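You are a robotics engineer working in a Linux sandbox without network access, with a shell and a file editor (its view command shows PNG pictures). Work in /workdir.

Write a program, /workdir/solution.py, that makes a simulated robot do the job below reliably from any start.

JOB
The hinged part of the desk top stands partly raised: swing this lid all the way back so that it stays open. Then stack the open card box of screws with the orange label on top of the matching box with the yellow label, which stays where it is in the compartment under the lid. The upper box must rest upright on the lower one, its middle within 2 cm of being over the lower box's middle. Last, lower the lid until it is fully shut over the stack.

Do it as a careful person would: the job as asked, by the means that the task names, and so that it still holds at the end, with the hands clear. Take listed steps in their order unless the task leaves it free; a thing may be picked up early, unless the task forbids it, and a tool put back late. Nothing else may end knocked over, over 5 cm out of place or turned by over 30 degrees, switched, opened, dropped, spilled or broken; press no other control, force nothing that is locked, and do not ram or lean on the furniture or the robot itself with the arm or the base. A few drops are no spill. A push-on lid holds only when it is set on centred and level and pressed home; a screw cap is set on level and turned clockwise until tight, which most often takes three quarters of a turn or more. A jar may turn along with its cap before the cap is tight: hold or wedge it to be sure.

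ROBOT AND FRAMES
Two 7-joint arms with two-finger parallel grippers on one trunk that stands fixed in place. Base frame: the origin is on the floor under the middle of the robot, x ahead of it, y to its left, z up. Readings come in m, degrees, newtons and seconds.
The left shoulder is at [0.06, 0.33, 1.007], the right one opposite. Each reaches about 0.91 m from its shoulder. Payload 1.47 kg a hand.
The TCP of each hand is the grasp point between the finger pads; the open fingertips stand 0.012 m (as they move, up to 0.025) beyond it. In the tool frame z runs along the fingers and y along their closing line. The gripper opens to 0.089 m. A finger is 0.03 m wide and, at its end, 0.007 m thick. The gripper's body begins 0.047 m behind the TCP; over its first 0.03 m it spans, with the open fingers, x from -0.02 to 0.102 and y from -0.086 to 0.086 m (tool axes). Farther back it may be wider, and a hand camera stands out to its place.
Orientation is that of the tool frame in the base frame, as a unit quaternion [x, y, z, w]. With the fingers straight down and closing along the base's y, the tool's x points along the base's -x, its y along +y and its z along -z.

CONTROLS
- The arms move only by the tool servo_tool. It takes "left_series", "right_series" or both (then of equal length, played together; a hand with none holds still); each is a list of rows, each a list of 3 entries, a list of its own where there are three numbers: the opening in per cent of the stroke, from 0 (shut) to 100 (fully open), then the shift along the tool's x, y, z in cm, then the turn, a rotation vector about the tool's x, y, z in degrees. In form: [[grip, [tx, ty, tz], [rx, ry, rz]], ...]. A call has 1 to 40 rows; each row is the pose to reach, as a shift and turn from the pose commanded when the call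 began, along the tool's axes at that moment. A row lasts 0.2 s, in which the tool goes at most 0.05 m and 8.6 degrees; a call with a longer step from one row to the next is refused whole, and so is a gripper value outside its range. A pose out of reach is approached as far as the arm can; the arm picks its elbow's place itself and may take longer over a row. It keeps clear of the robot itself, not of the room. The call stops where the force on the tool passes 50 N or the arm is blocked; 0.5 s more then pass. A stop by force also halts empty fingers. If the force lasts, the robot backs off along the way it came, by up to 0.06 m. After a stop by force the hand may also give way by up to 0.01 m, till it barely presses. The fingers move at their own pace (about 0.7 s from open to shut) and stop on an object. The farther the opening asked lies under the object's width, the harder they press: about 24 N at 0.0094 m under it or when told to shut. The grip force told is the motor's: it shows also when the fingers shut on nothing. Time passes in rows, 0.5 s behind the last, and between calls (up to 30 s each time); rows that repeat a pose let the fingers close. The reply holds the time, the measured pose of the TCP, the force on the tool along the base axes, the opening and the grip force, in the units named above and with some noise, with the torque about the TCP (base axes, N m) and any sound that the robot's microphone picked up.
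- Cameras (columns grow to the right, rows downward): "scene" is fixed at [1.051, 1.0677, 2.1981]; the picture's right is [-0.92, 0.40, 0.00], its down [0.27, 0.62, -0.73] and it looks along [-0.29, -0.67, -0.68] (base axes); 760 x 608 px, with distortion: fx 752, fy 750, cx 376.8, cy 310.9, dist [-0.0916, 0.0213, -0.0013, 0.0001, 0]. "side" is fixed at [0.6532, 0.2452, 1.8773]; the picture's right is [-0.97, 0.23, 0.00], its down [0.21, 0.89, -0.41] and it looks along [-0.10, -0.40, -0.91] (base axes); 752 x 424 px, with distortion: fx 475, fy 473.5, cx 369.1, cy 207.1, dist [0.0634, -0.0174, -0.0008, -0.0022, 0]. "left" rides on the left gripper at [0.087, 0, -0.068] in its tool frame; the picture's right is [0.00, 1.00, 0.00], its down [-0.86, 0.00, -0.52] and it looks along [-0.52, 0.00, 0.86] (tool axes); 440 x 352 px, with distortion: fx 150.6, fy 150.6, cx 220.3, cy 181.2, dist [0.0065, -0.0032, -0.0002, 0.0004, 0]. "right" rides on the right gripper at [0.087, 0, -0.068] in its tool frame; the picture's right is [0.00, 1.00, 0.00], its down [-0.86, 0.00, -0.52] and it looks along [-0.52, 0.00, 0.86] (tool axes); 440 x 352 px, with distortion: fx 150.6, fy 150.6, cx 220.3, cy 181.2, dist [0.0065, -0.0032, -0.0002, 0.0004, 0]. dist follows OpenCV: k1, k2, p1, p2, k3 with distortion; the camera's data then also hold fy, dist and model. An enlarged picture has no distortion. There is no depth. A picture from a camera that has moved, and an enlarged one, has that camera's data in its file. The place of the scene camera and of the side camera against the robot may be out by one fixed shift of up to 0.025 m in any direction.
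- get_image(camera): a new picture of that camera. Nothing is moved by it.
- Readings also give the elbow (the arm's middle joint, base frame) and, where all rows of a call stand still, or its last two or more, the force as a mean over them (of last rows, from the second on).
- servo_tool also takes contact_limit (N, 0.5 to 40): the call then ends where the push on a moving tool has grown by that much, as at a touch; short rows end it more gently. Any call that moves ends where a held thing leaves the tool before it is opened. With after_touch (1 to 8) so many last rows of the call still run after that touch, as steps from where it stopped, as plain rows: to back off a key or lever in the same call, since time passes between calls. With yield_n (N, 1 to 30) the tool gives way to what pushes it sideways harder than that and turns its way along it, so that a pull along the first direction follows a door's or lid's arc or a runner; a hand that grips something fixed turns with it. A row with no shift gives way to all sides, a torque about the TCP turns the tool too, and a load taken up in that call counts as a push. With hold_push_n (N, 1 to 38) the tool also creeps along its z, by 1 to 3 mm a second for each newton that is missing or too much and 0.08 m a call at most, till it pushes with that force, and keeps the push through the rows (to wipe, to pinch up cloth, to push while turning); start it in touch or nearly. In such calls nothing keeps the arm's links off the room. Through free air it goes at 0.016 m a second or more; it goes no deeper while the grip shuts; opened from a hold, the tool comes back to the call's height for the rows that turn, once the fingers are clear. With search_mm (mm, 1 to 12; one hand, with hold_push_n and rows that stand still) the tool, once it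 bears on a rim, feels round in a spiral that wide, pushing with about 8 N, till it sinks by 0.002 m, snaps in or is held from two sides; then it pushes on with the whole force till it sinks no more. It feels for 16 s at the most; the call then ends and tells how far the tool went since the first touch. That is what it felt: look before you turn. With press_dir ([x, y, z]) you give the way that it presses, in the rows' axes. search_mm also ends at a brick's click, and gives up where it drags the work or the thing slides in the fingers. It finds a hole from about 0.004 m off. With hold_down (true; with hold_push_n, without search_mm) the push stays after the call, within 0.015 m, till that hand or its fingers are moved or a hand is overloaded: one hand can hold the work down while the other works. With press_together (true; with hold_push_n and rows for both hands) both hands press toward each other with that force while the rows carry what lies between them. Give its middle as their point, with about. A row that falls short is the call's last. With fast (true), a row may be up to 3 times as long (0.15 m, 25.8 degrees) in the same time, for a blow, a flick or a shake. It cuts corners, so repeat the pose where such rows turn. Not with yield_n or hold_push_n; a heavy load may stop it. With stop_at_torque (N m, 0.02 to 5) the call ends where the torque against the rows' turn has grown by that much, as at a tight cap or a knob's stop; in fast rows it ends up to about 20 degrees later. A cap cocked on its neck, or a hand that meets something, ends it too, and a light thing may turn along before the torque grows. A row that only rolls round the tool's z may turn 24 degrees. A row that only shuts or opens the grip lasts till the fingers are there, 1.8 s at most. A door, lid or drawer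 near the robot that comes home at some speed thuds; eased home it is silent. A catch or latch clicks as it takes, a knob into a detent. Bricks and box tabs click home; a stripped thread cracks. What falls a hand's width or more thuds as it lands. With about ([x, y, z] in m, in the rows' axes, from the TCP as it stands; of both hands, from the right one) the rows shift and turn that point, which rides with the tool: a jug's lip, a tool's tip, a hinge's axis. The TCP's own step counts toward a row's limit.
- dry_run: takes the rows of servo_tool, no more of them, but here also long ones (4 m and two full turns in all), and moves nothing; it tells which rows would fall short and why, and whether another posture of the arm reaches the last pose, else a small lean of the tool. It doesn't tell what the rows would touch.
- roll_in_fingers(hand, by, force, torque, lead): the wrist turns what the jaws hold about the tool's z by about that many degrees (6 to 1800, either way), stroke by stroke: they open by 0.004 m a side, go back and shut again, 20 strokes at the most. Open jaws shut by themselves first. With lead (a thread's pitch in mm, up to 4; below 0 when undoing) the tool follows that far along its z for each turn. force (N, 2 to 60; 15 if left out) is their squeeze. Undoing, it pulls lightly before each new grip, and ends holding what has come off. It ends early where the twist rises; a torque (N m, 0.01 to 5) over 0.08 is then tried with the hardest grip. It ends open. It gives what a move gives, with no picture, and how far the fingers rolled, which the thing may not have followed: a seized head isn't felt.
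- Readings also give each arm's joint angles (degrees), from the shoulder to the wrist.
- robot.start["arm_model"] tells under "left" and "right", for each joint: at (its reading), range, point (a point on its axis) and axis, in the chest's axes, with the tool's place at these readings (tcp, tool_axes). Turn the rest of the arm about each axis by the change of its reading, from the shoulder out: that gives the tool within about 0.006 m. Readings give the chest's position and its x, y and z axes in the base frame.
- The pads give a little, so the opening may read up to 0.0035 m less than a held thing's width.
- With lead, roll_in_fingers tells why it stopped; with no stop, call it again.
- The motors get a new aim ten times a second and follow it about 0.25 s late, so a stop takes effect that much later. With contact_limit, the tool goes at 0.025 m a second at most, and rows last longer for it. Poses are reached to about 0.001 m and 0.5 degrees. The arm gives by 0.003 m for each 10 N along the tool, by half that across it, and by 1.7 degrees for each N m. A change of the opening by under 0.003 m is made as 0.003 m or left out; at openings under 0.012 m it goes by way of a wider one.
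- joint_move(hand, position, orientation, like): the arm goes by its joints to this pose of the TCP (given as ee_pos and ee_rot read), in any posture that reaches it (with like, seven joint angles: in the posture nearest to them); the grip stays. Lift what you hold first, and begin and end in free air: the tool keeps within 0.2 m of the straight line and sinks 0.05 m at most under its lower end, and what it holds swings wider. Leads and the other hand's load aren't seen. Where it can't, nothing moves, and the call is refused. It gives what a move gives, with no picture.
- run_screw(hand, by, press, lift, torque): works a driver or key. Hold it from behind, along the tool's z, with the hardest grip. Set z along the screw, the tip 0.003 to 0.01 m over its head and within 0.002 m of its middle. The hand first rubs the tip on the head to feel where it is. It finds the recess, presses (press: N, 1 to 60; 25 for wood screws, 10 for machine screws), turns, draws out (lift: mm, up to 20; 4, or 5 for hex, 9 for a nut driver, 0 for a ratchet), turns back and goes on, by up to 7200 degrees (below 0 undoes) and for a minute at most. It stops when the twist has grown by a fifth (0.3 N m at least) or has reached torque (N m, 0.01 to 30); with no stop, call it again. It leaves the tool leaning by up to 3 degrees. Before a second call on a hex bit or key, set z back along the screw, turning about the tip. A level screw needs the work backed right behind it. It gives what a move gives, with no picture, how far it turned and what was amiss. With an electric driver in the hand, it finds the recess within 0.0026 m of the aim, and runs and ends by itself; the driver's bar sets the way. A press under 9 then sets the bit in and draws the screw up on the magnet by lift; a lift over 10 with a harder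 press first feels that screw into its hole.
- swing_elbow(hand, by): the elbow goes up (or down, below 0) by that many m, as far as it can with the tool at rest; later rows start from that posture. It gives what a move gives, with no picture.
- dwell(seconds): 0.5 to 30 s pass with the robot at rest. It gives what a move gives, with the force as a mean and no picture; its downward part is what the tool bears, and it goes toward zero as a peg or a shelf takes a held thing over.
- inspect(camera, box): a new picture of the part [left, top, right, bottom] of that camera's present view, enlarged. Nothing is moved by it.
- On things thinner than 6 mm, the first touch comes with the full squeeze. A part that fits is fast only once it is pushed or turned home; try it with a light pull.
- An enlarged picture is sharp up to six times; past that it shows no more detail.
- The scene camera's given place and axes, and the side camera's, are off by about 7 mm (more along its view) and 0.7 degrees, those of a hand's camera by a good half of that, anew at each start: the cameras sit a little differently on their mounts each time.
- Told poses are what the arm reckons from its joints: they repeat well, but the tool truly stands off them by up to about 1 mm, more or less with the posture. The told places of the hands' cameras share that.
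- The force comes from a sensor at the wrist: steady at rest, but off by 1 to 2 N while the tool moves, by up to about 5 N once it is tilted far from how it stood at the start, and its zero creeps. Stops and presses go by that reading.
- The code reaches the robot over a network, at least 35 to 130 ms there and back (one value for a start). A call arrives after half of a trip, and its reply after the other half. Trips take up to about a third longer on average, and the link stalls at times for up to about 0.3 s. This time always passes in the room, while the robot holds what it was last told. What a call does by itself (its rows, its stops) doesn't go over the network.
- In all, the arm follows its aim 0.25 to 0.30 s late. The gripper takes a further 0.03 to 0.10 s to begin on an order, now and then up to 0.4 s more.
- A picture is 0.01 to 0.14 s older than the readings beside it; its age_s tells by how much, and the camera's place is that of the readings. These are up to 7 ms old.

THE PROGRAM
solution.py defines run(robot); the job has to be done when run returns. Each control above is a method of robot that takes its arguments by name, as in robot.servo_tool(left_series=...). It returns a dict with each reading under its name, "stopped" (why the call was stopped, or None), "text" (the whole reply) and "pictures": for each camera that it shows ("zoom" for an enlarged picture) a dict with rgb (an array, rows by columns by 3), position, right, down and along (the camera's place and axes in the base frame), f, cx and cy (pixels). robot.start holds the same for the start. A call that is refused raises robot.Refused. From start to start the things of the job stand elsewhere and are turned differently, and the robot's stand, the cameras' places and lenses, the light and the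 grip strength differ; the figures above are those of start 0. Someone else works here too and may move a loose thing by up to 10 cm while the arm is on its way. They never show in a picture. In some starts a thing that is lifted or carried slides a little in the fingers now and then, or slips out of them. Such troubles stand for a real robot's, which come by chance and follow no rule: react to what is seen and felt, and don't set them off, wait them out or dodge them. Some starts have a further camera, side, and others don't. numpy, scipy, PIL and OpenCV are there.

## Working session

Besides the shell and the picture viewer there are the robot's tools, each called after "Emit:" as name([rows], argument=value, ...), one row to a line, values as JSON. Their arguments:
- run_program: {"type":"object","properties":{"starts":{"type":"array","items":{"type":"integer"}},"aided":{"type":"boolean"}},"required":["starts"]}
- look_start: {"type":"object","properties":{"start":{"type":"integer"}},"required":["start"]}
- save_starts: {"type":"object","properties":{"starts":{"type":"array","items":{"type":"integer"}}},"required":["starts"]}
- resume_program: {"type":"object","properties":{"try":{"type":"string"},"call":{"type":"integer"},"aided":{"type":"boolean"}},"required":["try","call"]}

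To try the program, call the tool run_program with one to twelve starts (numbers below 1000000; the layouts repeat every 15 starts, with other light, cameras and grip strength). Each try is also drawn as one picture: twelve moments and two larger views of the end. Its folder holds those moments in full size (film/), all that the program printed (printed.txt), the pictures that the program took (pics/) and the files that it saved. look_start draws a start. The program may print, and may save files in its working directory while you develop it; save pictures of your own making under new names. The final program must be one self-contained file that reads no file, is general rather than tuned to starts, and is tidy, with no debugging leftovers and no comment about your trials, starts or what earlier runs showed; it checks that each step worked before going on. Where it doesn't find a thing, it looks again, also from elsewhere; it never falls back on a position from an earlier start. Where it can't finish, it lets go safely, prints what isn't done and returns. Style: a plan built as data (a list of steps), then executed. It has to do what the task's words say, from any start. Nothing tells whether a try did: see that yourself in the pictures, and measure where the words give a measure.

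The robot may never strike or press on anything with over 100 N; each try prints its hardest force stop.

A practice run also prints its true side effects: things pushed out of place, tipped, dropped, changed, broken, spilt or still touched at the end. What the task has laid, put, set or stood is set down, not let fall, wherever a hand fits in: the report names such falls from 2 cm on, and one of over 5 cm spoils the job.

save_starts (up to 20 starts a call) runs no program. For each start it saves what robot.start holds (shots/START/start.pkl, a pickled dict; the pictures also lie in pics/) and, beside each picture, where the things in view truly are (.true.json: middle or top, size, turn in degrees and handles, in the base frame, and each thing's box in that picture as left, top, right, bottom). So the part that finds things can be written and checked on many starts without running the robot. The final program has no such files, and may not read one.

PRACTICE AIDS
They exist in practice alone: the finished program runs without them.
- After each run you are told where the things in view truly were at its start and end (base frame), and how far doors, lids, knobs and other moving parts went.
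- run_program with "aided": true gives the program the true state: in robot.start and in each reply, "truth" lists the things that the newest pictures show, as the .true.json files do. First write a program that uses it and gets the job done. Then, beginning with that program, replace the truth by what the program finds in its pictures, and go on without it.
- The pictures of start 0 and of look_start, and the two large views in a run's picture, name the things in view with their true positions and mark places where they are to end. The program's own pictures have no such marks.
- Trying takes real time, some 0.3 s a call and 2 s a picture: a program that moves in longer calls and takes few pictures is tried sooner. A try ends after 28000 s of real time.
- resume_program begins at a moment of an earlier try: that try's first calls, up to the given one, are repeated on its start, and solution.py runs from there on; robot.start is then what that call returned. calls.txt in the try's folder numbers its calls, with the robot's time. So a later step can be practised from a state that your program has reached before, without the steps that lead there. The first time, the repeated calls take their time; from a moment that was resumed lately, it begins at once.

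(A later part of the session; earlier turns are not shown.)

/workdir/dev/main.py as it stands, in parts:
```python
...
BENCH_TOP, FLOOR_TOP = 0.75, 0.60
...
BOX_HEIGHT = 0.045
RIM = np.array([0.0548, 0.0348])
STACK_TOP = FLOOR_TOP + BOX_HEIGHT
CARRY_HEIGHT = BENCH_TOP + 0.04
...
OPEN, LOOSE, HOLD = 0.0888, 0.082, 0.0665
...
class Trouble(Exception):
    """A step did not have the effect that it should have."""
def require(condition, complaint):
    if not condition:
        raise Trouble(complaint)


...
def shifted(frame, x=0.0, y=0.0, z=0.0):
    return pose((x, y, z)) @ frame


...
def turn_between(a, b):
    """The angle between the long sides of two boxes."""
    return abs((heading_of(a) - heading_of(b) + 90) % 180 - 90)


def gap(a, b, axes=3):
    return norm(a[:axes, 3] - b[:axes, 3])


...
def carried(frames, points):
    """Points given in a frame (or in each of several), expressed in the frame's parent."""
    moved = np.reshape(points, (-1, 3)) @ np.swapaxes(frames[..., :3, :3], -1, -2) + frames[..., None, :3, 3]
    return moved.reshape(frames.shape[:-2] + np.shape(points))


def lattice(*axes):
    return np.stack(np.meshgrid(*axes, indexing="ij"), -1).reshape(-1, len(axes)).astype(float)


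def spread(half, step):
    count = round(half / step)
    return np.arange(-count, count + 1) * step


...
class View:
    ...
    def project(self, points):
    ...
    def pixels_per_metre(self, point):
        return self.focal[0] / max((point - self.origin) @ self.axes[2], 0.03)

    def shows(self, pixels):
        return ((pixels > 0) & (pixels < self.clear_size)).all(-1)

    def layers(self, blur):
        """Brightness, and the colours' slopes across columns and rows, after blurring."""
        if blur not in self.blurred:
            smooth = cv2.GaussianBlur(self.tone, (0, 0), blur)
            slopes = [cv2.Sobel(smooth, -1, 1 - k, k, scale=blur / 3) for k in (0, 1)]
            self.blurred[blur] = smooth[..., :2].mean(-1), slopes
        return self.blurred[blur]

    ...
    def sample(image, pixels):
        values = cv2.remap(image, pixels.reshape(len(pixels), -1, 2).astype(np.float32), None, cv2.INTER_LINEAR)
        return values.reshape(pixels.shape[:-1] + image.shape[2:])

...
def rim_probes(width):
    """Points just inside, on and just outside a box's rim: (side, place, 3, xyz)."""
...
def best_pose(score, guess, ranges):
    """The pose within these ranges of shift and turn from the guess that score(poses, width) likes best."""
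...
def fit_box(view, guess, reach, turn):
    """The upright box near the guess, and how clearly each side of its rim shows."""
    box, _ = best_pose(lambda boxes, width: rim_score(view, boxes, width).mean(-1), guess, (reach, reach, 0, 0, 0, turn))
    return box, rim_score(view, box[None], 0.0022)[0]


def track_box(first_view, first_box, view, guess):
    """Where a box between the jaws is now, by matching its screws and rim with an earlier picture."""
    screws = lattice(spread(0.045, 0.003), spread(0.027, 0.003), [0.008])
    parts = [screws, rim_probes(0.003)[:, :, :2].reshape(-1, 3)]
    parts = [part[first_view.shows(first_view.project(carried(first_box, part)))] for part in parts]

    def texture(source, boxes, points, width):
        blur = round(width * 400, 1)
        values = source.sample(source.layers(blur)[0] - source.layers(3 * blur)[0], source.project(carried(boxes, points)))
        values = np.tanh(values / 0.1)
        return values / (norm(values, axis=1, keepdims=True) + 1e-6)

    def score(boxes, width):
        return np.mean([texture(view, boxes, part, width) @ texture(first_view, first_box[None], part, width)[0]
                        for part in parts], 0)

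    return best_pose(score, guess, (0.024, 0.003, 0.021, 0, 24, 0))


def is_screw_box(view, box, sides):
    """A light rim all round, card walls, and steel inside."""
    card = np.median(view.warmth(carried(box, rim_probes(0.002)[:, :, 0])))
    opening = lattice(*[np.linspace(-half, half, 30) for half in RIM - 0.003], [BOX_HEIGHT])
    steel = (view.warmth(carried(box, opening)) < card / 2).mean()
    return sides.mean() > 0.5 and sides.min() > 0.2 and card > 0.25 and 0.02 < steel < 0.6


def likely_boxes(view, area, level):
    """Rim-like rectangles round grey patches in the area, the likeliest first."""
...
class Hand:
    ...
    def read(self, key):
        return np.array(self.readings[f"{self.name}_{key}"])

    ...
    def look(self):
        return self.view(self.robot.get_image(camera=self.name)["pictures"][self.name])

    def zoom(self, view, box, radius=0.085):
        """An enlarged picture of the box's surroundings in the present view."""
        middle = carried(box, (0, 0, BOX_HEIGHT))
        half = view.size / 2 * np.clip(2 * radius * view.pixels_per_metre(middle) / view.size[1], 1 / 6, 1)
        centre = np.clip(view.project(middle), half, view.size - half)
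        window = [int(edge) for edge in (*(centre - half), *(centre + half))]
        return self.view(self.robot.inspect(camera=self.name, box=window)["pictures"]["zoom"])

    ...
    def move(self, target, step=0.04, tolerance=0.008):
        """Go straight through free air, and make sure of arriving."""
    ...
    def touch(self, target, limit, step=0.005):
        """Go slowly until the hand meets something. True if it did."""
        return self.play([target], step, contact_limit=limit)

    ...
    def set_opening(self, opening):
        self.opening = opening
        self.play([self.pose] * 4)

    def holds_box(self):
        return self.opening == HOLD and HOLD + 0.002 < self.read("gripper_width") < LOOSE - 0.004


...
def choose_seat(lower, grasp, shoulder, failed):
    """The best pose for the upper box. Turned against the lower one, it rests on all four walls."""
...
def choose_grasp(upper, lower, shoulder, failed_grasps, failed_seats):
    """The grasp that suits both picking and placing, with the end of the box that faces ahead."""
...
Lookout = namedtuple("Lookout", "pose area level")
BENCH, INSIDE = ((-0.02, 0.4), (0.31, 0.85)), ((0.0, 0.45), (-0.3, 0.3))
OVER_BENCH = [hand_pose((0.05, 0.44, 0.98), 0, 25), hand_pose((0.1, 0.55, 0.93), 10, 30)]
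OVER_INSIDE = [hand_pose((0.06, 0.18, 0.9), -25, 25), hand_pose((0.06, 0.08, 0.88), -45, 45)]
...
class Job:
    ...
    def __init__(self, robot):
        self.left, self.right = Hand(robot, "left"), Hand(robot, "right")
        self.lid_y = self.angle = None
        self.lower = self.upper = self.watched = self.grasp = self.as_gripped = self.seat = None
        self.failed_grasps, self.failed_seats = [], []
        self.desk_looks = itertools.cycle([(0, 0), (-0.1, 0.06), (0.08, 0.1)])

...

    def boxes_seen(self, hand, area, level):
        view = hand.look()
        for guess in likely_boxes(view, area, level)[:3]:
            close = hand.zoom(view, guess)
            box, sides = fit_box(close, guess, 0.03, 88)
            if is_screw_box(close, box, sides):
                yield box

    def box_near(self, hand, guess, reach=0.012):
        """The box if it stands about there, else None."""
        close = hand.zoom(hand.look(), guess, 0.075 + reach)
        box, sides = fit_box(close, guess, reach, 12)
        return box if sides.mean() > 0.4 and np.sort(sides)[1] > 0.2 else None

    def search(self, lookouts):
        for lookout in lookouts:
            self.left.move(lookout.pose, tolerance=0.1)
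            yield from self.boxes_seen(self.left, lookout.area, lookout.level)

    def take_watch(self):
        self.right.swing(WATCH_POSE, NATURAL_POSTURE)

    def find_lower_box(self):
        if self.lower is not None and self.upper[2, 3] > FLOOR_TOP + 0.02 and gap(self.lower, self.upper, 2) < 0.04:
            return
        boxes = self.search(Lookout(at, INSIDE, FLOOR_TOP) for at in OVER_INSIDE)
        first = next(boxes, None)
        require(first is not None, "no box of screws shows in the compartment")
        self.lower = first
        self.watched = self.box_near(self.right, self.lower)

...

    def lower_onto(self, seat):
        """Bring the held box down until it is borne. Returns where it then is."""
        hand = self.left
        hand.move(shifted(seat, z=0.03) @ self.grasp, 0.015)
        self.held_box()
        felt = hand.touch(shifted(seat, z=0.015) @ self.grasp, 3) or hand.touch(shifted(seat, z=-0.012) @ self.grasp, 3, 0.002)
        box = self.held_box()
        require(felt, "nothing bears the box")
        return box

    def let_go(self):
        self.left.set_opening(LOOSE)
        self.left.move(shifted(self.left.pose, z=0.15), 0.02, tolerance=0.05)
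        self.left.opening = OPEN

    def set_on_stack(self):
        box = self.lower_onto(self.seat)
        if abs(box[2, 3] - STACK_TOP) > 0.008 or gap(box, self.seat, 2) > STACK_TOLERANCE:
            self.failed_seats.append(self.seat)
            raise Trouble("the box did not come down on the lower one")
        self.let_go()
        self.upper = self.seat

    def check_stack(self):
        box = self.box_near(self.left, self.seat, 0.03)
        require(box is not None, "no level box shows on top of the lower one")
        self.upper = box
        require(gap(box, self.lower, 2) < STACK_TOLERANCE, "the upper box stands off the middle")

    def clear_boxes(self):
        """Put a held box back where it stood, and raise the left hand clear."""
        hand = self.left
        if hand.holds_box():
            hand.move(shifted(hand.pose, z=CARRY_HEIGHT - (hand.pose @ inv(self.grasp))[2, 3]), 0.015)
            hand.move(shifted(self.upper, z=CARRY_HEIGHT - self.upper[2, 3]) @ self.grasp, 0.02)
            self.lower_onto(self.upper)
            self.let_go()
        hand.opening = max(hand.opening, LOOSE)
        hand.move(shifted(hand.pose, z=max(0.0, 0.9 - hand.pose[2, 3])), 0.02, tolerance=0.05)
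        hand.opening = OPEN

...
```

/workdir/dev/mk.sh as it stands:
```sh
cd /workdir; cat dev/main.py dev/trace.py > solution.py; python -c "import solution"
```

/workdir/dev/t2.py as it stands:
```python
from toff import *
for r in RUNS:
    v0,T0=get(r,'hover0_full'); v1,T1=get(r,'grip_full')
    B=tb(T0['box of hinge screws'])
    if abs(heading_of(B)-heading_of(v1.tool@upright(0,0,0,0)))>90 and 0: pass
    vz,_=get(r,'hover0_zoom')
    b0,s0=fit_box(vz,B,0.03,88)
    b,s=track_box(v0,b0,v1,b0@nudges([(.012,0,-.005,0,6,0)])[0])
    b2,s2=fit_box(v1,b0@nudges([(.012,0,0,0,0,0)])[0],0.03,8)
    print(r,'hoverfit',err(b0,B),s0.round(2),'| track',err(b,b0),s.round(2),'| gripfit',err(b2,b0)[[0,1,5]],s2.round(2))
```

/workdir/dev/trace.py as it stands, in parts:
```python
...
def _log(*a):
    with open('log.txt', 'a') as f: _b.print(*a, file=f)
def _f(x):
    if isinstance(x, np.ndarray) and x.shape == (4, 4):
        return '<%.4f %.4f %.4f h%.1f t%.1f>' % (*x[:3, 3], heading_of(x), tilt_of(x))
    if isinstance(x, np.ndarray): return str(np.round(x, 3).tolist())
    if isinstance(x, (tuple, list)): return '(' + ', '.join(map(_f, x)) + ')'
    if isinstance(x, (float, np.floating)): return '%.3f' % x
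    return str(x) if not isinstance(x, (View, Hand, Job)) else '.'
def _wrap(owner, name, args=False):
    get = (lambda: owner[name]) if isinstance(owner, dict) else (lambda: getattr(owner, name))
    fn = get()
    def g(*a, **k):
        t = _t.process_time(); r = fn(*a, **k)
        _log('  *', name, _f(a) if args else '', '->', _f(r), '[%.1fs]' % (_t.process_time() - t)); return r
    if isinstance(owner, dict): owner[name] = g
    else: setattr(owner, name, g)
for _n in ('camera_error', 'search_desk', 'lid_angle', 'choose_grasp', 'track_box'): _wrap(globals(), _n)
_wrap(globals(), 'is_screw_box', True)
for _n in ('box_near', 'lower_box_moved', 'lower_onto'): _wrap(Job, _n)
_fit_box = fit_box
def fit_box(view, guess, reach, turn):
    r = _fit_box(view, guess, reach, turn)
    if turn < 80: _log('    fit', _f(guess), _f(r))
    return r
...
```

View /tmp/m.png

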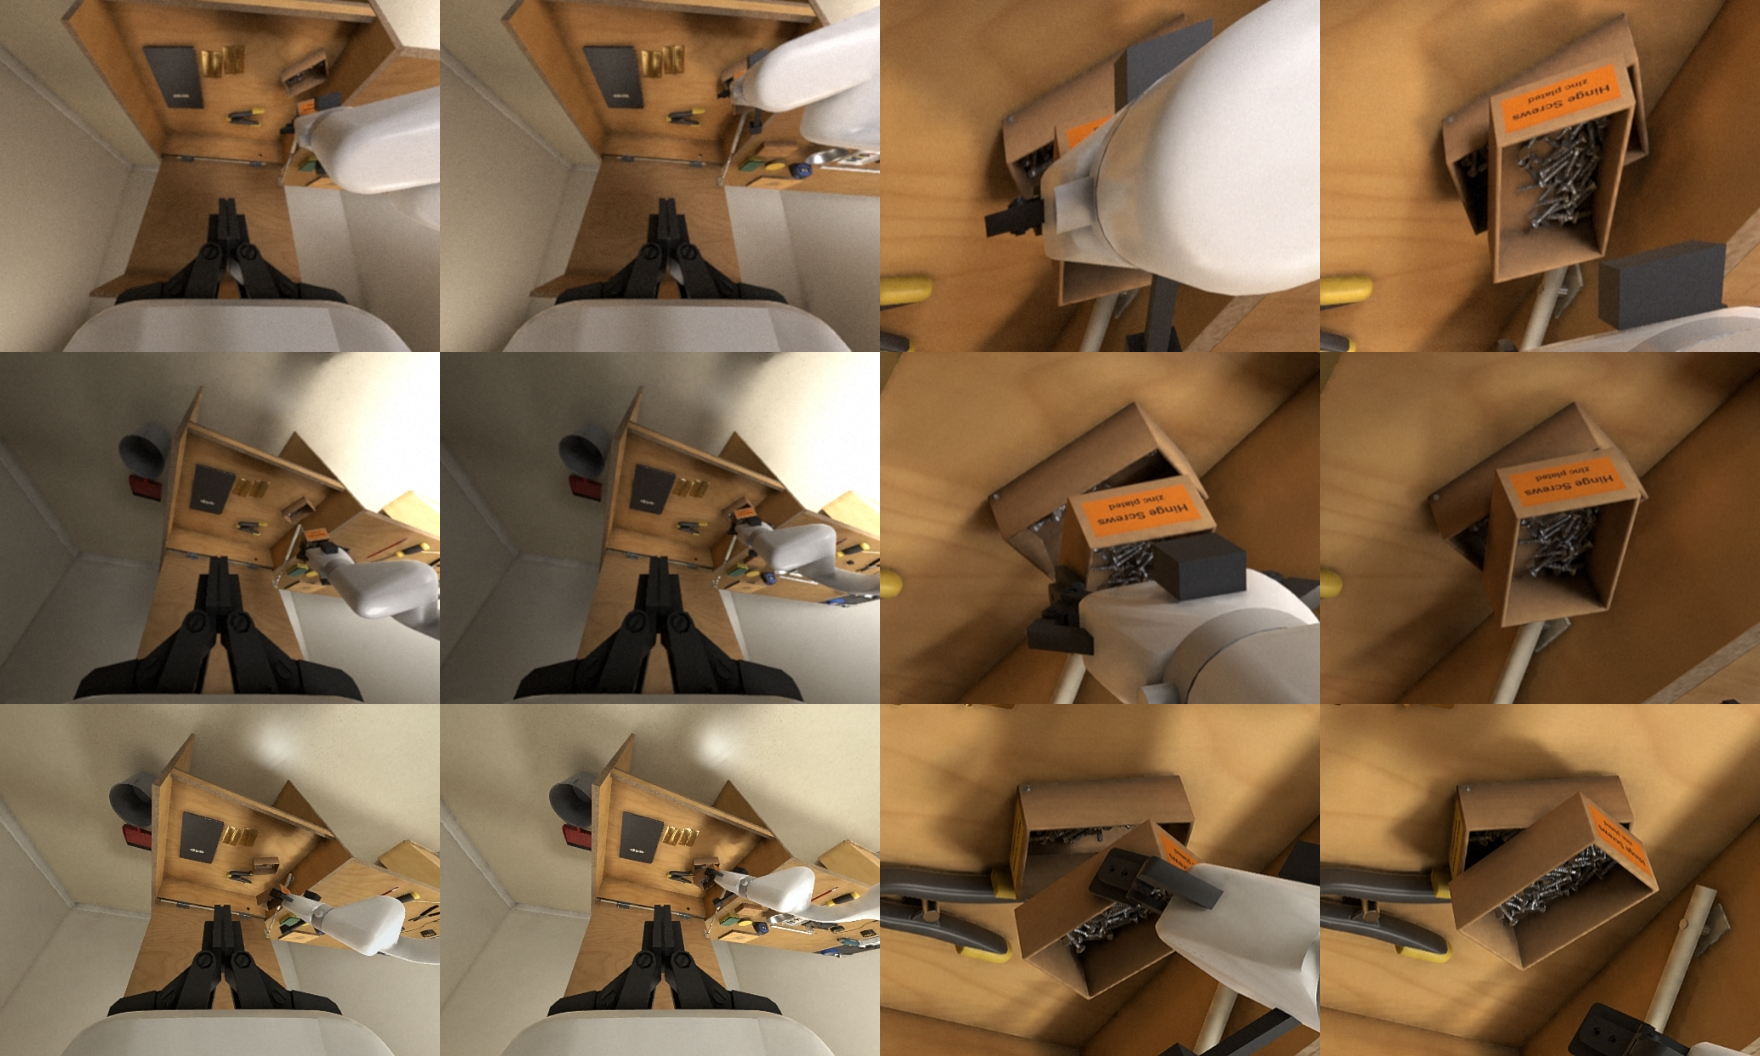

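```bash
cd /workdir && cp dev/main.py dev/main_v1.py && python - <<'E'
import re
s=open('dev/main.py').read()
old=s[s.index('def track_box('):s.index('def is_screw_box(')]
new='''def track(parts, ranges, first_view, first_box, view, guess):
    """Where a box is now, by matching the look of these parts of it with an earlier picture."""
    parts = [part[first_view.shows(first_view.project(carried(first_box, part)))] for part in parts]
    require(all(len(part) for part in parts), "the box is out of the picture")

    def texture(source, boxes, points, width):
        blur = max(0.6, round(0.3 * width * source.pixels_per_metre(first_middle if source is first_view else middle), 1))
        values = source.sample(source.layers(blur)[0] - source.layers(3 * blur)[0], source.project(carried(boxes, points)))
        values = np.tanh(values / 0.1)
        return values / (norm(values, axis=1, keepdims=True) + 1e-6)

    def score(boxes, width):
        return np.mean([texture(view, boxes, part, width) @ texture(first_view, first_box[None], part, width)[0]
                        for part in parts], 0)

    first_middle, middle = (carried(box, (0, 0, BOX_HEIGHT / 2)) for box in (first_box, guess))
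    return best_pose(score, guess, ranges)


def track_between_jaws(first_view, first_box, view, guess):
    """Follow the screws and the rim of a box that can only slide and tip between the jaws."""
    screws = lattice(spread(0.045, 0.003), spread(0.027, 0.003), [0.008])
    rim = rim_probes(0.003)[:, :, :2].reshape(-1, 3)
    return track([screws, rim], (0.024, 0.003, 0.021, 0, 24, 0), first_view, first_box, view, guess)


def track_foot(first_view, box, view):
    """Follow the near half of a box's foot, which still shows when another box is on top."""
    foot = lattice(*[spread(half + 0.01, 0.002) for half in RIM], [0])
    near_half = foot[foot @ carried(inv(box), view.origin) > 0]
    return track([near_half], (0.03, 0.03, 0, 0, 0, 0), first_view, box, view, box)


'''
s=s.replace(old,new)
s=s.replace('''        self.lower = self.upper = self.watched = self.grasp = self.as_gripped = self.seat = None
''','''        self.lower = self.upper = self.seat = self.bench_spot = self.grasp = None
        self.as_found = self.as_gripped = None
''')
old=s[s.index('    def box_near('):s.index('    def search(')]
new='''    def box_near(self, view, guess):
        """The box if the left camera shows it within 3 cm of the guess, else None."""
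        box, sides = fit_box(self.left.zoom(view, guess), guess, 0.03, 88)
        return box if np.sort(sides)[1:].mean() > 0.4 else None

'''
s=s.replace(old,new)
s=s.replace('''    def search(self, lookouts):
        for lookout in lookouts:
            self.left.move(lookout.pose, tolerance=0.1)
            yield from self.boxes_seen(self.left, lookout.area, lookout.level)
''','''    def search(self, lookouts):
        """The boxes that show from each lookout in turn."""
        require(not self.left.holds_box(), "the hand still holds the box")
        for lookout in lookouts:
            self.left.move(lookout.pose, tolerance=0.1)
            yield self.boxes_seen(lookout.area, lookout.level)
''')
s=s.replace('''    def boxes_seen(self, hand, area, level):
        view = hand.look()
        for guess in likely_boxes(view, area, level)[:3]:
            close = hand.zoom(view, guess)
            box, sides = fit_box(close, guess, 0.03, 88)
            if is_screw_box(close, box, sides):
                yield box
''','''    def boxes_seen(self, area, level):
        view = self.left.look()
        for guess in likely_boxes(view, area, level)[:3]:
            close = self.left.zoom(view, guess)
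            box, sides = fit_box(close, guess, 0.03, 88)
            if is_screw_box(close, box, sides):
                yield box
''')
old=s[s.index('    def find_lower_box('):s.index('    def lower_onto(')]
new='''    def watch_lower_box(self):
        return self.right.zoom(self.right.look(), self.lower, 0.1)

    def lower_box_in_place(self):
        box, match = track_foot(self.as_found, self.lower, self.watch_lower_box())
        return match > 0.25 and gap(box, self.lower) < 0.005

    def find_lower_box(self):
        if self.lower is not None and self.lower_box_in_place():
            return
        for boxes in self.search(Lookout(at, INSIDE, FLOOR_TOP) for at in OVER_INSIDE):
            if self.lower is not None:
                boxes = sorted(boxes, key=lambda box: gap(box, self.lower))
            for box in boxes:
                self.lower = box
                self.as_found = self.watch_lower_box()
                return
        raise Trouble("no box of screws shows in the compartment")

    def find_upper_box(self):
        lookouts = [Lookout(at, BENCH, BENCH_TOP) for at in OVER_BENCH]
        lookouts += [Lookout(at, INSIDE, level) for at in OVER_INSIDE for level in (STACK_TOP, FLOOR_TOP)]
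        self.upper = next((box for boxes in self.search(lookouts) for box in boxes if gap(box, self.lower) > 0.04), None)
        require(self.upper is not None, "the box to be stacked does not show upright anywhere")

    def held_box(self):
        """Where the box is now, as it may have slid in the fingers."""
        hand = self.left
        require(hand.holds_box(), "the box is not in the fingers")
        box, match = track_between_jaws(*self.as_gripped, hand.look(), hand.pose @ inv(self.grasp))
        if match > 0.35:
            self.grasp = inv(box) @ hand.pose
        return hand.pose @ inv(self.grasp)

    def pick_up(self):
        hand = self.left
        self.upper, self.grasp = choose_grasp(self.upper, self.lower, self.shoulder, self.failed_grasps, self.failed_seats)
        hover = shifted(self.upper @ self.grasp, z=0.065)
        hand.move(shifted(hover, z=max(0.0, CARRY_HEIGHT + 0.08 - hover[2, 3])))
        hand.move(hover, 0.02)
        from_above = hand.look()
        box = self.box_near(from_above, self.upper)
        require(box is not None and gap(box, self.upper) < 0.015 and turn_between(box, self.upper) < 10,
                "the box is no longer where it stood")
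        self.upper = box
        hand.move(shifted(box @ self.grasp, z=0.055), 0.02)
        if hand.touch(box @ self.grasp, 6):
            self.failed_grasps.append(box @ self.grasp)
            raise Trouble("the fingers met something on their way down")
        between, match = track_between_jaws(from_above, box, hand.look(), box)
        require(match > 0.3 and gap(between, box, 2) < 0.008, "the box does not stand between the fingers")
        if self.bench_spot is None or box[2, 3] > STACK_TOP + 0.01:
            self.bench_spot = box
        hand.set_opening(HOLD)
        require(hand.holds_box(), "the fingers did not close on the box")
        self.as_gripped = hand.look(), hand.pose @ inv(self.grasp)
        hand.move(shifted(hand.pose, z=0.02), 0.008)
        self.held_box()

    def carry_over(self, spot):
        hand = self.left
        hand.move(shifted(hand.pose, z=CARRY_HEIGHT - (hand.pose @ inv(self.grasp))[2, 3]), 0.015)
        hand.move(shifted(spot, z=CARRY_HEIGHT - spot[2, 3]) @ self.grasp, 0.02)
        self.held_box()

    def carry(self):
        _, self.seat = choose_seat(self.lower, self.grasp, self.shoulder, self.failed_seats)
        self.carry_over(self.seat)
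        require(self.lower_box_in_place(), "the lower box is no longer where it stood")

'''
s=s.replace(old,new)
s=s.replace('''            raise Trouble("the box did not come down on the lower one")
        self.let_go()
''','''            raise Trouble("the box did not come down on the lower one")
        self.lower_box_in_place()
        self.let_go()
''')
s=s.replace('''        box = self.box_near(self.left, self.seat, 0.03)
''','''        box = self.box_near(self.left.look(), self.seat)
        self.lower_box_in_place()
''')
s=s.replace('''        """Put a held box back where it stood, and raise the left hand clear."""
        hand = self.left
        if hand.holds_box():
            hand.move(shifted(hand.pose, z=CARRY_HEIGHT - (hand.pose @ inv(self.grasp))[2, 3]), 0.015)
            hand.move(shifted(self.upper, z=CARRY_HEIGHT - self.upper[2, 3]) @ self.grasp, 0.02)
            self.lower_onto(self.upper)
''','''        """Put a held box back on the bench, and raise the left hand clear."""
        hand = self.left
        if hand.holds_box():
            self.carry_over(self.bench_spot)
            self.lower_onto(self.bench_spot)
''')
open('dev/main.py','w').write(s)
t=open('dev/trace.py').read()
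t=t.replace("'track_box')","'track_between_jaws', 'track_foot')").replace("('box_near', 'lower_box_moved', 'lower_onto')","('lower_onto',)")
t=t.replace("    if turn < 80: _log('    fit', _f(guess), _f(r))","    if reach < 0.031: _log('    fit', _f(guess), _f(r[0]), np.round(r[1].astype(float), 2).tolist())")
t=t.replace("_wrap(globals(), 'is_screw_box', True)","_wrap(globals(), 'is_screw_box')")
open('dev/trace.py','w').write(t)
E
sed -i 's/track_box/track_between_jaws/' dev/toff.py dev/t2.py; cd dev; python t2.py | cut -d'|' -f2; python toff.py | awk '{print $NF, $(NF-1)}' | sort -k2 | head -5; python toff.py | grep touch; sh mk.sh
```

```text
 track [-1.4  0.4 -3.2 -0.   2.   0. ] 0.65 
 track [ 0.7  1.5 -1.2  0.   1.5  0. ] 0.56 
 track [-0.5  1.1 -1.8  0.   1.   0. ] 0.75 
 track [-1.8 -0.8 -3.2  0.   0.5  0. ] 0.68 
 track [-0.9 -0.8 -1.8 -0.   1.  -0. ] 0.61 
 track [-0.6 -1.1 -2.5  0.   0.5  0. ] 0.58 
 track [-1.3  0.4 -2.5  0.   0.5  0. ] 0.61 
 track [ 0.4  0.8 -0.8  0.   1.5  0. ] 0.65 
 track [-0.9  1.9 -2.1  0.   2.5  0. ] 0.65 
0.6 0.56
0.6 0.59
0.6 0.59
0.6 0.62
0.6 0.65
touch 004_start8 tilt 15 0 vs truth [ 0.5 -0.2  1.2 -0.3 -0.5 -0. ] vs rigid [ 0.1  1.  -0.5] 0.75 0.6
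touch 007_start0 tilt 40 2 vs truth [-0.9  0.6 -0.6  0.   2.8  0.2] vs rigid [-1.  -6.   2.5] 0.68 0.6
touch 007_start1 tilt 15 0 vs truth [-0.5 -0.  -0.5 -0.1 -0.4 -0.7] vs rigid [-0.1 -0.5 -0.5] 0.81 0.6
touch 007_start2 tilt 10 0 vs truth [-1.4  0.5 -1.7  0.1  0.8 -0.3] vs rigid [-1.8 -6.   0.5] 0.67 0.6
touch 007_start4 tilt 35 0 vs truth [-0.8  0.5 -0.  -0.1  0.8  0.2] vs rigid [-0.5 -0.8  0.5] 0.78 0.6
touch 007_start5 tilt 30 0 vs truth [-0.3  0.5  0.   0.1 -0.3 -0.3] vs rigid [ 0.3 -0.2 -0.5] 0.72 0.6
touch 007_start6 tilt 15 1 vs truth [ 0.3  0.5  0.3 -0.4 -0.3  0.3] vs rigid [-0.3 -6.1 -0.5] 0.71 0.6
touch 007_start10 tilt 40 0 vs truth [ 0.3  0.9 -0.8 -0.2 -0.6 -0.4] vs rigid [-0.1 -0.5 -1. ] 0.75 0.6
touch 007_start14 tilt 35 0 vs truth [ 0.3  0.1 -0.8 -0.   0.8  0.1] vs rigid [ 0.7 -0.6  1. ] 0.66 0.6
```

Emit:
run_program(starts=[106,107,108,109,110,111,112,113])

```text
start 106: the program ran to its end; ended at 214 s after 116 calls; force stops 0; side effects: none; picture: runs/010_start106/film.png
truly, at the start (base frame, m): hinged desk lid middle [0.763, -0.18, 0.916], turned to 38.0 degrees (shut 0.0, open 80.0); box of hinge screws middle [0.622, 0.183, 0.772], turned -90.0 degrees; box of wood screws middle [0.669, -0.067, 0.622], turned 51.0 degrees
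truly, at the end (base frame, m): hinged desk lid middle [0.7, -0.18, 0.729], turned to -0.0 degrees (shut 0.0, open 80.0); box of hinge screws middle [0.67, -0.067, 0.667], turned -100.0 degrees; box of wood screws middle [0.669, -0.067, 0.622], turned 51.0 degrees; pencil middle [0.62, 0.455, 0.754], turned 3.0 degrees; steel dish middle [0.78, 0.4, 0.77], turned -90.0 degrees
truly, parts that move: hinged desk lid turns from 0 (shut) to 80 (open) degrees: 38 at the start, -0 to 80 on the way, -0 at the end; lid stay tube turns from -5 (shut) to 60 (open) degrees: 14.8 at the start, -0.1 to 14.8 on the way, -0.1 at the end; lid stay rod slides from -5 (shut) to 160 (open) mm: 119.4 at the start, -0.1 to 119.4 on the way, -0.1 at the end
Could not find the upper box: the box to be stacked does not show upright anywhere.
The boxes are stacked and the lid is shut.

start 107: the program ran to its end; ended at 172 s after 88 calls; force stops 0; side effects: none; picture: runs/010_start107/film.png
truly, at the start (base frame, m): hinged desk lid middle [0.813, -0.23, 0.916], turned to 38.0 degrees (shut 0.0, open 80.0); box of hinge screws middle [0.637, 0.26, 0.772], turned -90.0 degrees; box of wood screws middle [0.618, -0.015, 0.622], turned 139.0 degrees
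truly, at the end (base frame, m): hinged desk lid middle [0.75, -0.23, 0.729], turned to -0.0 degrees (shut 0.0, open 80.0); box of hinge screws middle [0.618, -0.015, 0.667], turned -180.0 degrees; box of wood screws middle [0.618, -0.015, 0.622], turned 139.0 degrees; pencil middle [0.67, 0.405, 0.754], turned 3.0 degrees; steel dish middle [0.83, 0.35, 0.77], turned -90.0 degrees; sanding block middle [0.84, 0.18, 0.765], turned -85.0 degrees
truly, parts that move: hinged desk lid turns from 0 (shut) to 80 (open) degrees: 38 at the start, -0 to 80 on the way, -0 at the end; lid stay tube turns from -5 (shut) to 60 (open) degrees: 14.8 at the start, -0.1 to 14.8 on the way, -0.1 at the end; lid stay rod slides from -5 (shut) to 160 (open) mm: 119.4 at the start, -0.1 to 119.4 on the way, -0.1 at the end
The boxes are stacked and the lid is shut.

start 108: the program ran to its end; ended at 163 s after 83 calls; force stops 0; side effects: none; picture: runs/010_start108/film.png
truly, at the start (base frame, m): hinged desk lid middle [0.813, -0.23, 0.916], turned to 38.0 degrees (shut 0.0, open 80.0); box of hinge screws middle [0.609, 0.188, 0.772], turned -90.0 degrees; box of wood screws middle [0.669, -0.127, 0.622], turned -61.0 degrees
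truly, at the end (base frame, m): hinged desk lid middle [0.75, -0.23, 0.729], turned to -0.0 degrees (shut 0.0, open 80.0); box of hinge screws middle [0.669, -0.125, 0.667], turned -109.0 degrees; box of wood screws middle [0.669, -0.127, 0.622], turned -61.0 degrees; steel dish middle [0.83, 0.35, 0.77], turned -90.0 degrees; sanding block middle [0.84, 0.18, 0.765], turned -85.0 degrees
truly, parts that move: hinged desk lid turns from 0 (shut) to 80 (open) degrees: 38 at the start, -0 to 80 on the way, -0 at the end; lid stay tube turns from -5 (shut) to 60 (open) degrees: 14.8 at the start, -0.1 to 14.8 on the way, -0.1 at the end; lid stay rod slides from -5 (shut) to 160 (open) mm: 119.4 at the start, -0.1 to 119.4 on the way, -0.1 at the end
The boxes are stacked and the lid is shut.

start 109: the program ran to its end; ended at 161 s after 85 calls; force stops 0; side effects: none; picture: runs/010_start109/film.png
truly, at the start (base frame, m): hinged desk lid middle [0.813, -0.23, 0.916], turned to 38.0 degrees (shut 0.0, open 80.0); box of hinge screws middle [0.681, 0.27, 0.772], turned -90.0 degrees; box of wood screws middle [0.746, -0.082, 0.622], turned -44.0 degrees
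truly, at the end (base frame, m): hinged desk lid middle [0.75, -0.23, 0.729], turned to -0.0 degrees (shut 0.0, open 80.0); box of hinge screws middle [0.744, -0.082, 0.667], turned -110.0 degrees; box of wood screws middle [0.746, -0.082, 0.622], turned -44.0 degrees; pencil middle [0.67, 0.405, 0.754], turned 3.0 degrees; cross screwdriver middle [0.68, 0.49, 0.765], turned -10.0 degrees; steel dish middle [0.83, 0.35, 0.77], turned -90.0 degrees; wooden stick middle [0.61, 0.66, 0.752], turned -76.0 degrees; spare rocker switch middle [0.707, 0.65, 0.76], turned -65.0 degrees; wide heat-shrink sleeve middle [0.833, 0.532, 0.757], turned -92.0 degrees; wide heat-shrink sleeve middle [0.847, 0.528, 0.757], turned -90.0 degrees; sanding block middle [0.84, 0.18, 0.765], turned -85.0 degrees
truly, parts that move: hinged desk lid turns from 0 (shut) to 80 (open) degrees: 38 at the start, -0 to 80 on the way, -0 at the end; lid stay tube turns from -5 (shut) to 60 (open) degrees: 14.8 at the start, -0.1 to 14.8 on the way, -0.1 at the end; lid stay rod slides from -5 (shut) to 160 (open) mm: 119.4 at the start, -0.1 to 119.4 on the way, -0.1 at the end
The boxes are stacked and the lid is shut.

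start 110: the program ran to its end; ended at 154 s after 83 calls; force stops 0; side effects: none; picture: runs/010_start110/film.png
truly, at the start (base frame, m): hinged desk lid middle [0.813, -0.13, 0.916], turned to 38.0 degrees (shut 0.0, open 80.0); box of hinge screws middle [0.637, 0.32, 0.772], turned -90.0 degrees; box of wood screws middle [0.698, 0.091, 0.622], turned 70.0 degrees
truly, at the end (base frame, m): hinged desk lid middle [0.75, -0.13, 0.729], turned to -0.0 degrees (shut 0.0, open 80.0); box of hinge screws middle [0.698, 0.091, 0.667], turned -60.0 degrees; box of wood screws middle [0.698, 0.091, 0.622], turned 70.0 degrees; pencil middle [0.67, 0.505, 0.754], turned 3.0 degrees; steel dish middle [0.83, 0.45, 0.77], turned -90.0 degrees; sanding block middle [0.84, 0.28, 0.765], turned -85.0 degrees
truly, parts that move: hinged desk lid turns from 0 (shut) to 80 (open) degrees: 38 at the start, -0 to 80 on the way, -0 at the end; lid stay tube turns from -5 (shut) to 60 (open) degrees: 14.8 at the start, 14.8 to 14.8 on the way, 14.8 at the end; lid stay rod slides from -5 (shut) to 160 (open) mm: 119.4 at the start, 119.4 to 119.4 on the way, 119.4 at the end
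The boxes are stacked and the lid is shut.

start 111: the program ran to its end; ended at 156 s after 83 calls; force stops 0; side effects: none; picture: runs/010_start111/film.png
truly, at the start (base frame, m): hinged desk lid middle [0.813, -0.23, 0.916], turned to 38.0 degrees (shut 0.0, open 80.0); box of hinge screws middle [0.631, 0.131, 0.772], turned -90.0 degrees; box of wood screws middle [0.722, -0.03, 0.622], turned -71.0 degrees
truly, at the end (base frame, m): hinged desk lid middle [0.75, -0.23, 0.729], turned to -0.0 degrees (shut 0.0, open 80.0); box of hinge screws middle [0.721, -0.033, 0.667], turned -160.0 degrees; box of wood screws middle [0.722, -0.03, 0.622], turned -71.0 degrees; pencil middle [0.67, 0.405, 0.754], turned 3.0 degrees; steel dish middle [0.83, 0.35, 0.77], turned -90.0 degrees; sanding block middle [0.84, 0.18, 0.765], turned -85.0 degrees
truly, parts that move: hinged desk lid turns from 0 (shut) to 80 (open) degrees: 38 at the start, -0 to 80 on the way, -0 at the end; lid stay tube turns from -5 (shut) to 60 (open) degrees: 14.8 at the start, -0.1 to 14.8 on the way, -0.1 at the end; lid stay rod slides from -5 (shut) to 160 (open) mm: 119.4 at the start, -0.1 to 119.4 on the way, -0.1 at the end
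The boxes are stacked and the lid is shut.

start 112: the program ran to its end; ended at 154 s after 85 calls; force stops 0; side effects: none; picture: runs/010_start112/film.png
truly, at the start (base frame, m): hinged desk lid middle [0.763, -0.18, 0.916], turned to 38.0 degrees (shut 0.0, open 80.0); box of hinge screws middle [0.544, 0.311, 0.772], turned -90.0 degrees; box of wood screws middle [0.602, -0.061, 0.622], turned -101.0 degrees
truly, at the end (base frame, m): hinged desk lid middle [0.7, -0.18, 0.729], turned to -0.0 degrees (shut 0.0, open 80.0); box of hinge screws middle [0.601, -0.059, 0.667], turned -135.0 degrees; box of wood screws middle [0.602, -0.061, 0.622], turned -101.0 degrees; pencil middle [0.62, 0.455, 0.754], turned 3.0 degrees; steel dish middle [0.78, 0.4, 0.77], turned -90.0 degrees; sanding block middle [0.79, 0.23, 0.765], turned -85.0 degrees
truly, parts that move: hinged desk lid turns from 0 (shut) to 80 (open) degrees: 38 at the start, -0 to 80 on the way, -0 at the end; lid stay tube turns from -5 (shut) to 60 (open) degrees: 14.8 at the start, -0.1 to 14.8 on the way, -0.1 at the end; lid stay rod slides from -5 (shut) to 160 (open) mm: 119.4 at the start, -0.1 to 119.4 on the way, -0.1 at the end
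The boxes are stacked and the lid is shut.

start 113: the program ran to its end; ended at 155 s after 83 calls; force stops 0; side effects: none; picture: runs/010_start113/film.png
truly, at the start (base frame, m): hinged desk lid middle [0.713, -0.13, 0.916], turned to 38.0 degrees (shut 0.0, open 80.0); box of hinge screws middle [0.503, 0.232, 0.772], turned -90.0 degrees; box of wood screws middle [0.601, -0.016, 0.622], turned -167.0 degrees
truly, at the end (base frame, m): hinged desk lid middle [0.65, -0.13, 0.729], turned to -0.0 degrees (shut 0.0, open 80.0); box of hinge screws middle [0.601, -0.013, 0.667], turned -109.0 degrees; box of wood screws middle [0.601, -0.016, 0.622], turned -167.0 degrees; pencil middle [0.57, 0.505, 0.754], turned 3.0 degrees; cross screwdriver middle [0.58, 0.59, 0.765], turned -10.0 degrees; steel dish middle [0.73, 0.45, 0.77], turned -90.0 degrees; wooden stick middle [0.51, 0.76, 0.752], turned -76.0 degrees; spare rocker switch middle [0.606, 0.75, 0.76], turned -65.0 degrees; wide heat-shrink sleeve middle [0.733, 0.633, 0.757], turned -92.0 degrees; wide heat-shrink sleeve middle [0.747, 0.629, 0.757], turned -90.0 degrees
truly, parts that move: hinged desk lid turns from 0 (shut) to 80 (open) degrees: 38 at the start, -0 to 80 on the way, -0 at the end; lid stay tube turns from -5 (shut) to 60 (open) degrees: 14.8 at the start, -0.1 to 14.8 on the way, -0.1 at the end; lid stay rod slides from -5 (shut) to 160 (open) mm: 119.4 at the start, 119.4 to 119.4 on the way, 119.4 at the end
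The boxes are stacked and the lid is shut.
```

```bash
cd /workdir && for r in runs/010_start*; do echo $r; grep -h "track_foot" $r/log.txt | awk '{printf "%s ", $0}' | sed 's/  \* track_foot  -> //g; s/t0.0>//g; s/0.6000 h[-0-9.]*//g'; grep -m1 "lower <" $r/log.txt | sed 's/.*lower/ lower/; s/upper.*//'; grep "track_betw" $r/log.txt | sed 's/.* t\([0-9.]*\)>, \([0-9.]*\)).*/t\1:\2/' | tr '\n' ' '; echo; done; sed -n '/STEP find the upper/,/STEP pick/p' runs/010_start106/log.txt | cut -c1-170
```

```text
runs/010_start106
(<0.1682 0.1073  , 0.909) [0.1s] (<0.1686 0.1066  , 0.725) [0.2s] (<0.1686 0.1066  , 0.721) [0.1s]  lower <0.1685 0.1071 0.6000 h-38.5 t0.0> 
t0.5:0.694 t6.2:0.707 t1.2:0.676 t1.8:0.648 t0.3:0.628 
runs/010_start107
(<0.0622 0.2187  , 0.911) [0.1s] (<0.0622 0.2182  , 0.622) [0.1s] (<0.0625 0.2180  , 0.675) [0.1s]  lower <0.0624 0.2185 0.6000 h49.5 t0.0> 
t0.0:0.676 t0.8:0.967 t0.5:0.657 t0.5:0.618 t0.6:0.618 
runs/010_start108
(<0.1129 0.1069  , 0.976) [0.1s] (<0.1131 0.1066  , 0.771) [0.1s] (<0.1131 0.1066  , 0.761) [0.1s]  lower <0.1129 0.1069 0.6000 h28.5 t0.0> 
t1.0:0.657 t0.1:0.937 t0.2:0.672 t0.2:0.630 t0.6:0.759 
runs/010_start109
(<0.1852 0.1475  , 0.939) [0.1s] (<0.1855 0.1472  , 0.742) [0.1s] (<0.1855 0.1472  , 0.729) [0.1s]  lower <0.1852 0.1475 0.6000 h46.0 t0.0> 
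t2.5:0.574 t0.5:0.927 t1.1:0.785 t0.4:0.799 t0.5:0.796 
runs/010_start110
(<0.1414 0.2209  , 0.966) [0.1s] (<0.1414 0.2209  , 0.848) [0.1s] (<0.1410 0.2210  , 0.835) [0.1s]  lower <0.1414 0.2209 0.6000 h-20.0 t0.0> 
t1.0:0.685 t1.1:0.922 t1.2:0.704 t0.5:0.717 t0.6:0.720 
runs/010_start111
(<0.1628 0.2033  , 0.946) [0.1s] (<0.1630 0.2038  , 0.756) [0.1s] (<0.1631 0.2034  , 0.745) [0.1s]  lower <0.1628 0.2033 0.6000 h19.0 t0.0> 
t0.5:0.627 t2.9:0.759 t0.3:0.625 t0.8:0.615 t0.5:0.630 
runs/010_start112
(<0.0981 0.1215  , 0.963) [0.1s] (<0.0992 0.1213  , 0.513) [0.1s] (<0.0948 0.1222  , 0.497) [0.1s]  lower <0.0981 0.1215 0.6000 h-11.5 t0.0> 
t1.0:0.667 t0.2:0.978 t1.3:0.611 t0.9:0.576 t0.7:0.639 
runs/010_start113
(<0.1457 0.1147  , 0.892) [0.1s] (<0.1459 0.1140  , 0.484) [0.1s] (<0.1458 0.1143  , 0.481) [0.1s]  lower <0.1461 0.1148 0.6000 h-77.5 t0.0> 
t1.0:0.650 t0.1:0.932 t1.0:0.639 t3.2:0.592 t0.4:0.623 
STEP find the upper box
   24 servo l 55.9 n8 p [0.5506, 0.2687, 0.9804] F [-0.1, -0.1, -0.1] w 0.0888 0.1 q [-16, -12, 24, 136, 2, 30, 6] 
   25 get_image {'camera': 'left'}
   26 inspect {'camera': 'left', 'box': [206, 104, 322, 197]}
    fit <0.1201 0.3589 0.7500 h0.5 t0.0> <0.1201 0.3581 0.7500 h0.0 t0.0> [0.06, 0.77, 0.79, 0.77]
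  * is_screw_box  -> False [0.0s]
   27 inspect {'camera': 'left', 'box': [0, 162, 110, 251]}
    fit <0.0134 0.7903 0.7500 h14.0 t0.0> <0.0116 0.7975 0.7500 h15.5 t0.0> [0.92, 0.01, 0.0, -0.0]
  * is_screw_box  -> False [0.0s]
   28 inspect {'camera': 'left', 'box': [0, 4, 123, 102]}
    fit <0.2845 0.7329 0.7500 h90.0 t0.0> <0.2841 0.7318 0.7500 h90.5 t0.0> [-0.0, 0.76, 0.71, -0.04]
  * is_screw_box  -> False [0.0s]
   29 servo l 65.5 n5 p [0.6024, 0.3774, 0.9292] F [-0.1, 0.0, -0.1] w 0.0888 0.0 q [-24, 2, 19, 134, -10, 15, 14] 
   30 get_image {'camera': 'left'}
   31 inspect {'camera': 'left', 'box': [273, 155, 409, 263]}
    fit <0.1210 0.3610 0.7500 h0.5 t0.0> <0.1180 0.3602 0.7500 h0.5 t0.0> [0.83, -0.24, 0.5, 0.46]
  * is_screw_box  -> False [0.0s]
   32 inspect {'camera': 'left', 'box': [282, 0, 422, 111]}
    fit <0.3961 0.3965 0.7500 h0.5 t0.0> <0.3958 0.3957 0.7500 h0.5 t0.0> [0.0, 0.75, 0.78, -0.0]
  * is_screw_box  -> False [0.0s]
   33 inspect {'camera': 'left', 'box': [146, 0, 287, 112]}
    fit <0.4051 0.6060 0.7500 h9.5 t0.0> <0.4018 0.6054 0.7500 h14.0 t0.0> [0.0, 0.43, 0.35, 0.19]
  * is_screw_box  -> False [0.0s]
   34 servo l 75.0 n11 p [0.562, 0.0071, 0.9] F [-0.1, -0.1, 0.0] w 0.0888 0.2 q [-1, 18, 35, 118, -31, 24, 31] 
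   35 get_image {'camera': 'left'}
   36 inspect {'camera': 'left', 'box': [279, 0, 392, 90]}
    fit <0.2155 -0.1322 0.6450 h4.5 t0.0> <0.2140 -0.1320 0.6450 h4.0 t0.0> [0.86, -0.0, 0.04, 0.93]
  * is_screw_box  -> False [0.0s]
   37 inspect {'camera': 'left', 'box': [288, 45, 399, 133]}
    fit <0.1329 -0.1179 0.6450 h-84.5 t0.0> <0.1505 -0.0853 0.6450 h3.5 t0.0> [0.03, 0.59, 0.93, 0.01]
  * is_screw_box  -> False [0.0s]
   38 inspect {'camera': 'left', 'box': [171, 80, 279, 167]}
    fit <0.1704 0.1139 0.6450 h-38.0 t0.0> <0.1688 0.1137 0.6450 h-38.0 t0.0> [-0.04, 0.84, -0.04, 0.86]
  * is_screw_box  -> False [0.0s]
   39 servo l 82.4 n2 p [0.5611, 0.0077, 0.9003] F [-0.2, 0.1, 0.0] w 0.0888 0.0 q [-1, 18, 35, 118, -31, 25, 31] 
   40 get_image {'camera': 'left'}
   41 inspect {'camera': 'left', 'box': [181, 89, 275, 164]}
    fit <0.1695 0.1070 0.6000 h-38.5 t0.0> <0.1684 0.1074 0.6000 h-38.5 t0.0> [0.74, 0.85, 0.79, 0.87]
  * is_screw_box  -> True [0.0s]
   42 inspect {'camera': 'left', 'box': [305, 34, 403, 113]}
    fit <0.1550 -0.1857 0.6000 h3.5 t0.0> <0.1546 -0.1850 0.6000 h4.0 t0.0> [0.02, 0.54, -0.02, 0.94]
  * is_screw_box  -> False [0.0s]
   43 inspect {'camera': 'left', 'box': [276, 52, 373, 129]}
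    fit <0.1496 -0.1162 0.6000 h4.0 t0.0> <0.1308 -0.1375 0.6000 h94.0 t0.0> [0.89, 0.01, 0.49, 0.06]
  * is_screw_box  -> False [0.0s]
   44 servo l 91.1 n6 p [0.5597, -0.0924, 0.8806] F [-0.4, 0.3, -0.2] w 0.0888 0.0 q [29, 28, 2, 114, -59, -12, 48] 
   45 get_image {'camera': 'left'}
   46 inspect {'camera': 'left', 'box': [120, 149, 227, 235]}
    fit <0.1651 0.0995 0.6450 h-38.0 t0.0> <0.1642 0.1002 0.6450 h-38.0 t0.0> [-0.03, 0.87, 0.08, 0.88]
  * is_screw_box  -> False [0.0s]
   47 inspect {'camera': 'left', 'box': [197, 66, 289, 139]}
    fit <0.2098 -0.1519 0.6450 h3.5 t0.0> <0.2067 -0.1506 0.6450 h4.0 t0.0> [0.81, -0.05, 0.09, 0.87]
  * is_screw_box  -> False [0.0s]
   48 inspect {'camera': 'left', 'box': [218, 81, 312, 156]}
    fit <0.1470 -0.1561 0.6450 h4.5 t0.0> <0.1619 -0.1538 0.6450 h4.0 t0.0> [0.48, -0.02, -0.13, 0.88]
  * is_screw_box  -> False [0.0s]
   49 servo l 98.3 n2 p [0.5607, -0.0915, 0.8796] F [-0.4, 0.2, -0.1] w 0.0888 0.1 q [31, 28, -1, 114, -59, -12, 48] 
   50 get_image {'camera': 'left'}
   51 inspect {'camera': 'left', 'box': [131, 158, 224, 233]}
    fit <0.1695 0.1053 0.6000 h-37.5 t0.0> <0.1684 0.1051 0.6000 h-38.0 t0.0> [0.66, 0.84, 0.69, 0.88]
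  * is_screw_box  -> True [0.0s]
   52 inspect {'camera': 'left', 'box': [182, 131, 271, 203]}
    fit <0.1390 -0.0229 0.6000 h7.0 t0.0> <0.1283 -0.0246 0.6000 h95.0 t0.0> [0.37, 0.12, 0.27, -0.21]
  * is_screw_box  -> False [0.0s]
   53 inspect {'camera': 'left', 'box': [229, 86, 311, 151]}
    fit <0.1517 -0.1961 0.6000 h4.5 t0.0> <0.1778 -0.1929 0.6000 h4.5 t0.0> [0.4, 0.01, -0.01, 0.86]
  * is_screw_box  -> False [0.0s]
PRINT Could not find the upper box: the box to be stacked does not show upright anywhere.
  => False desk <0.5000 -0.1720 0.0000 h-0.2 t0.0> angle 80.000 lower <0.1685 0.1071 0.6000 h-38.5 t0.0> upper None seat None
STEP get clear
   54 servo l 105.8 n3 p [0.5606, -0.0918, 0.9006] F [-0.4, 0.3, -0.1] w 0.0888 0.1 q [21, 26, 12, 114, -59, -7, 45] 
  => True desk <0.5000 -0.1720 0.0000 h-0.2 t0.0> angle 80.000 lower <0.1685 0.1071 0.6000 h-38.5 t0.0> upper None seat None
STEP find the upper box
   55 servo l 108.6 n11 p [0.5519, 0.2675, 0.9808] F [-0.1, 0.1, 0.0] w 0.0888 0.1 q [-42, -16, 49, 135, 16, 32, -3] 
   56 get_image {'camera': 'left'}
   57 inspect {'camera': 'left', 'box': [205, 104, 321, 197]}
    fit <0.1206 0.3589 0.7500 h0.0 t0.0> <0.1202 0.3578 0.7500 h0.0 t0.0> [0.57, 0.51, 0.85, 0.75]
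  * is_screw_box  -> True [0.0s]
  => True desk <0.5000 -0.1720 0.0000 h-0.2 t0.0> angle 80.000 lower <0.1685 0.1071 0.6000 h-38.5 t0.0> upper <0.1202 0.3578 0.7500 h0.0 t0.0> seat None
STEP pick up the upper box
```

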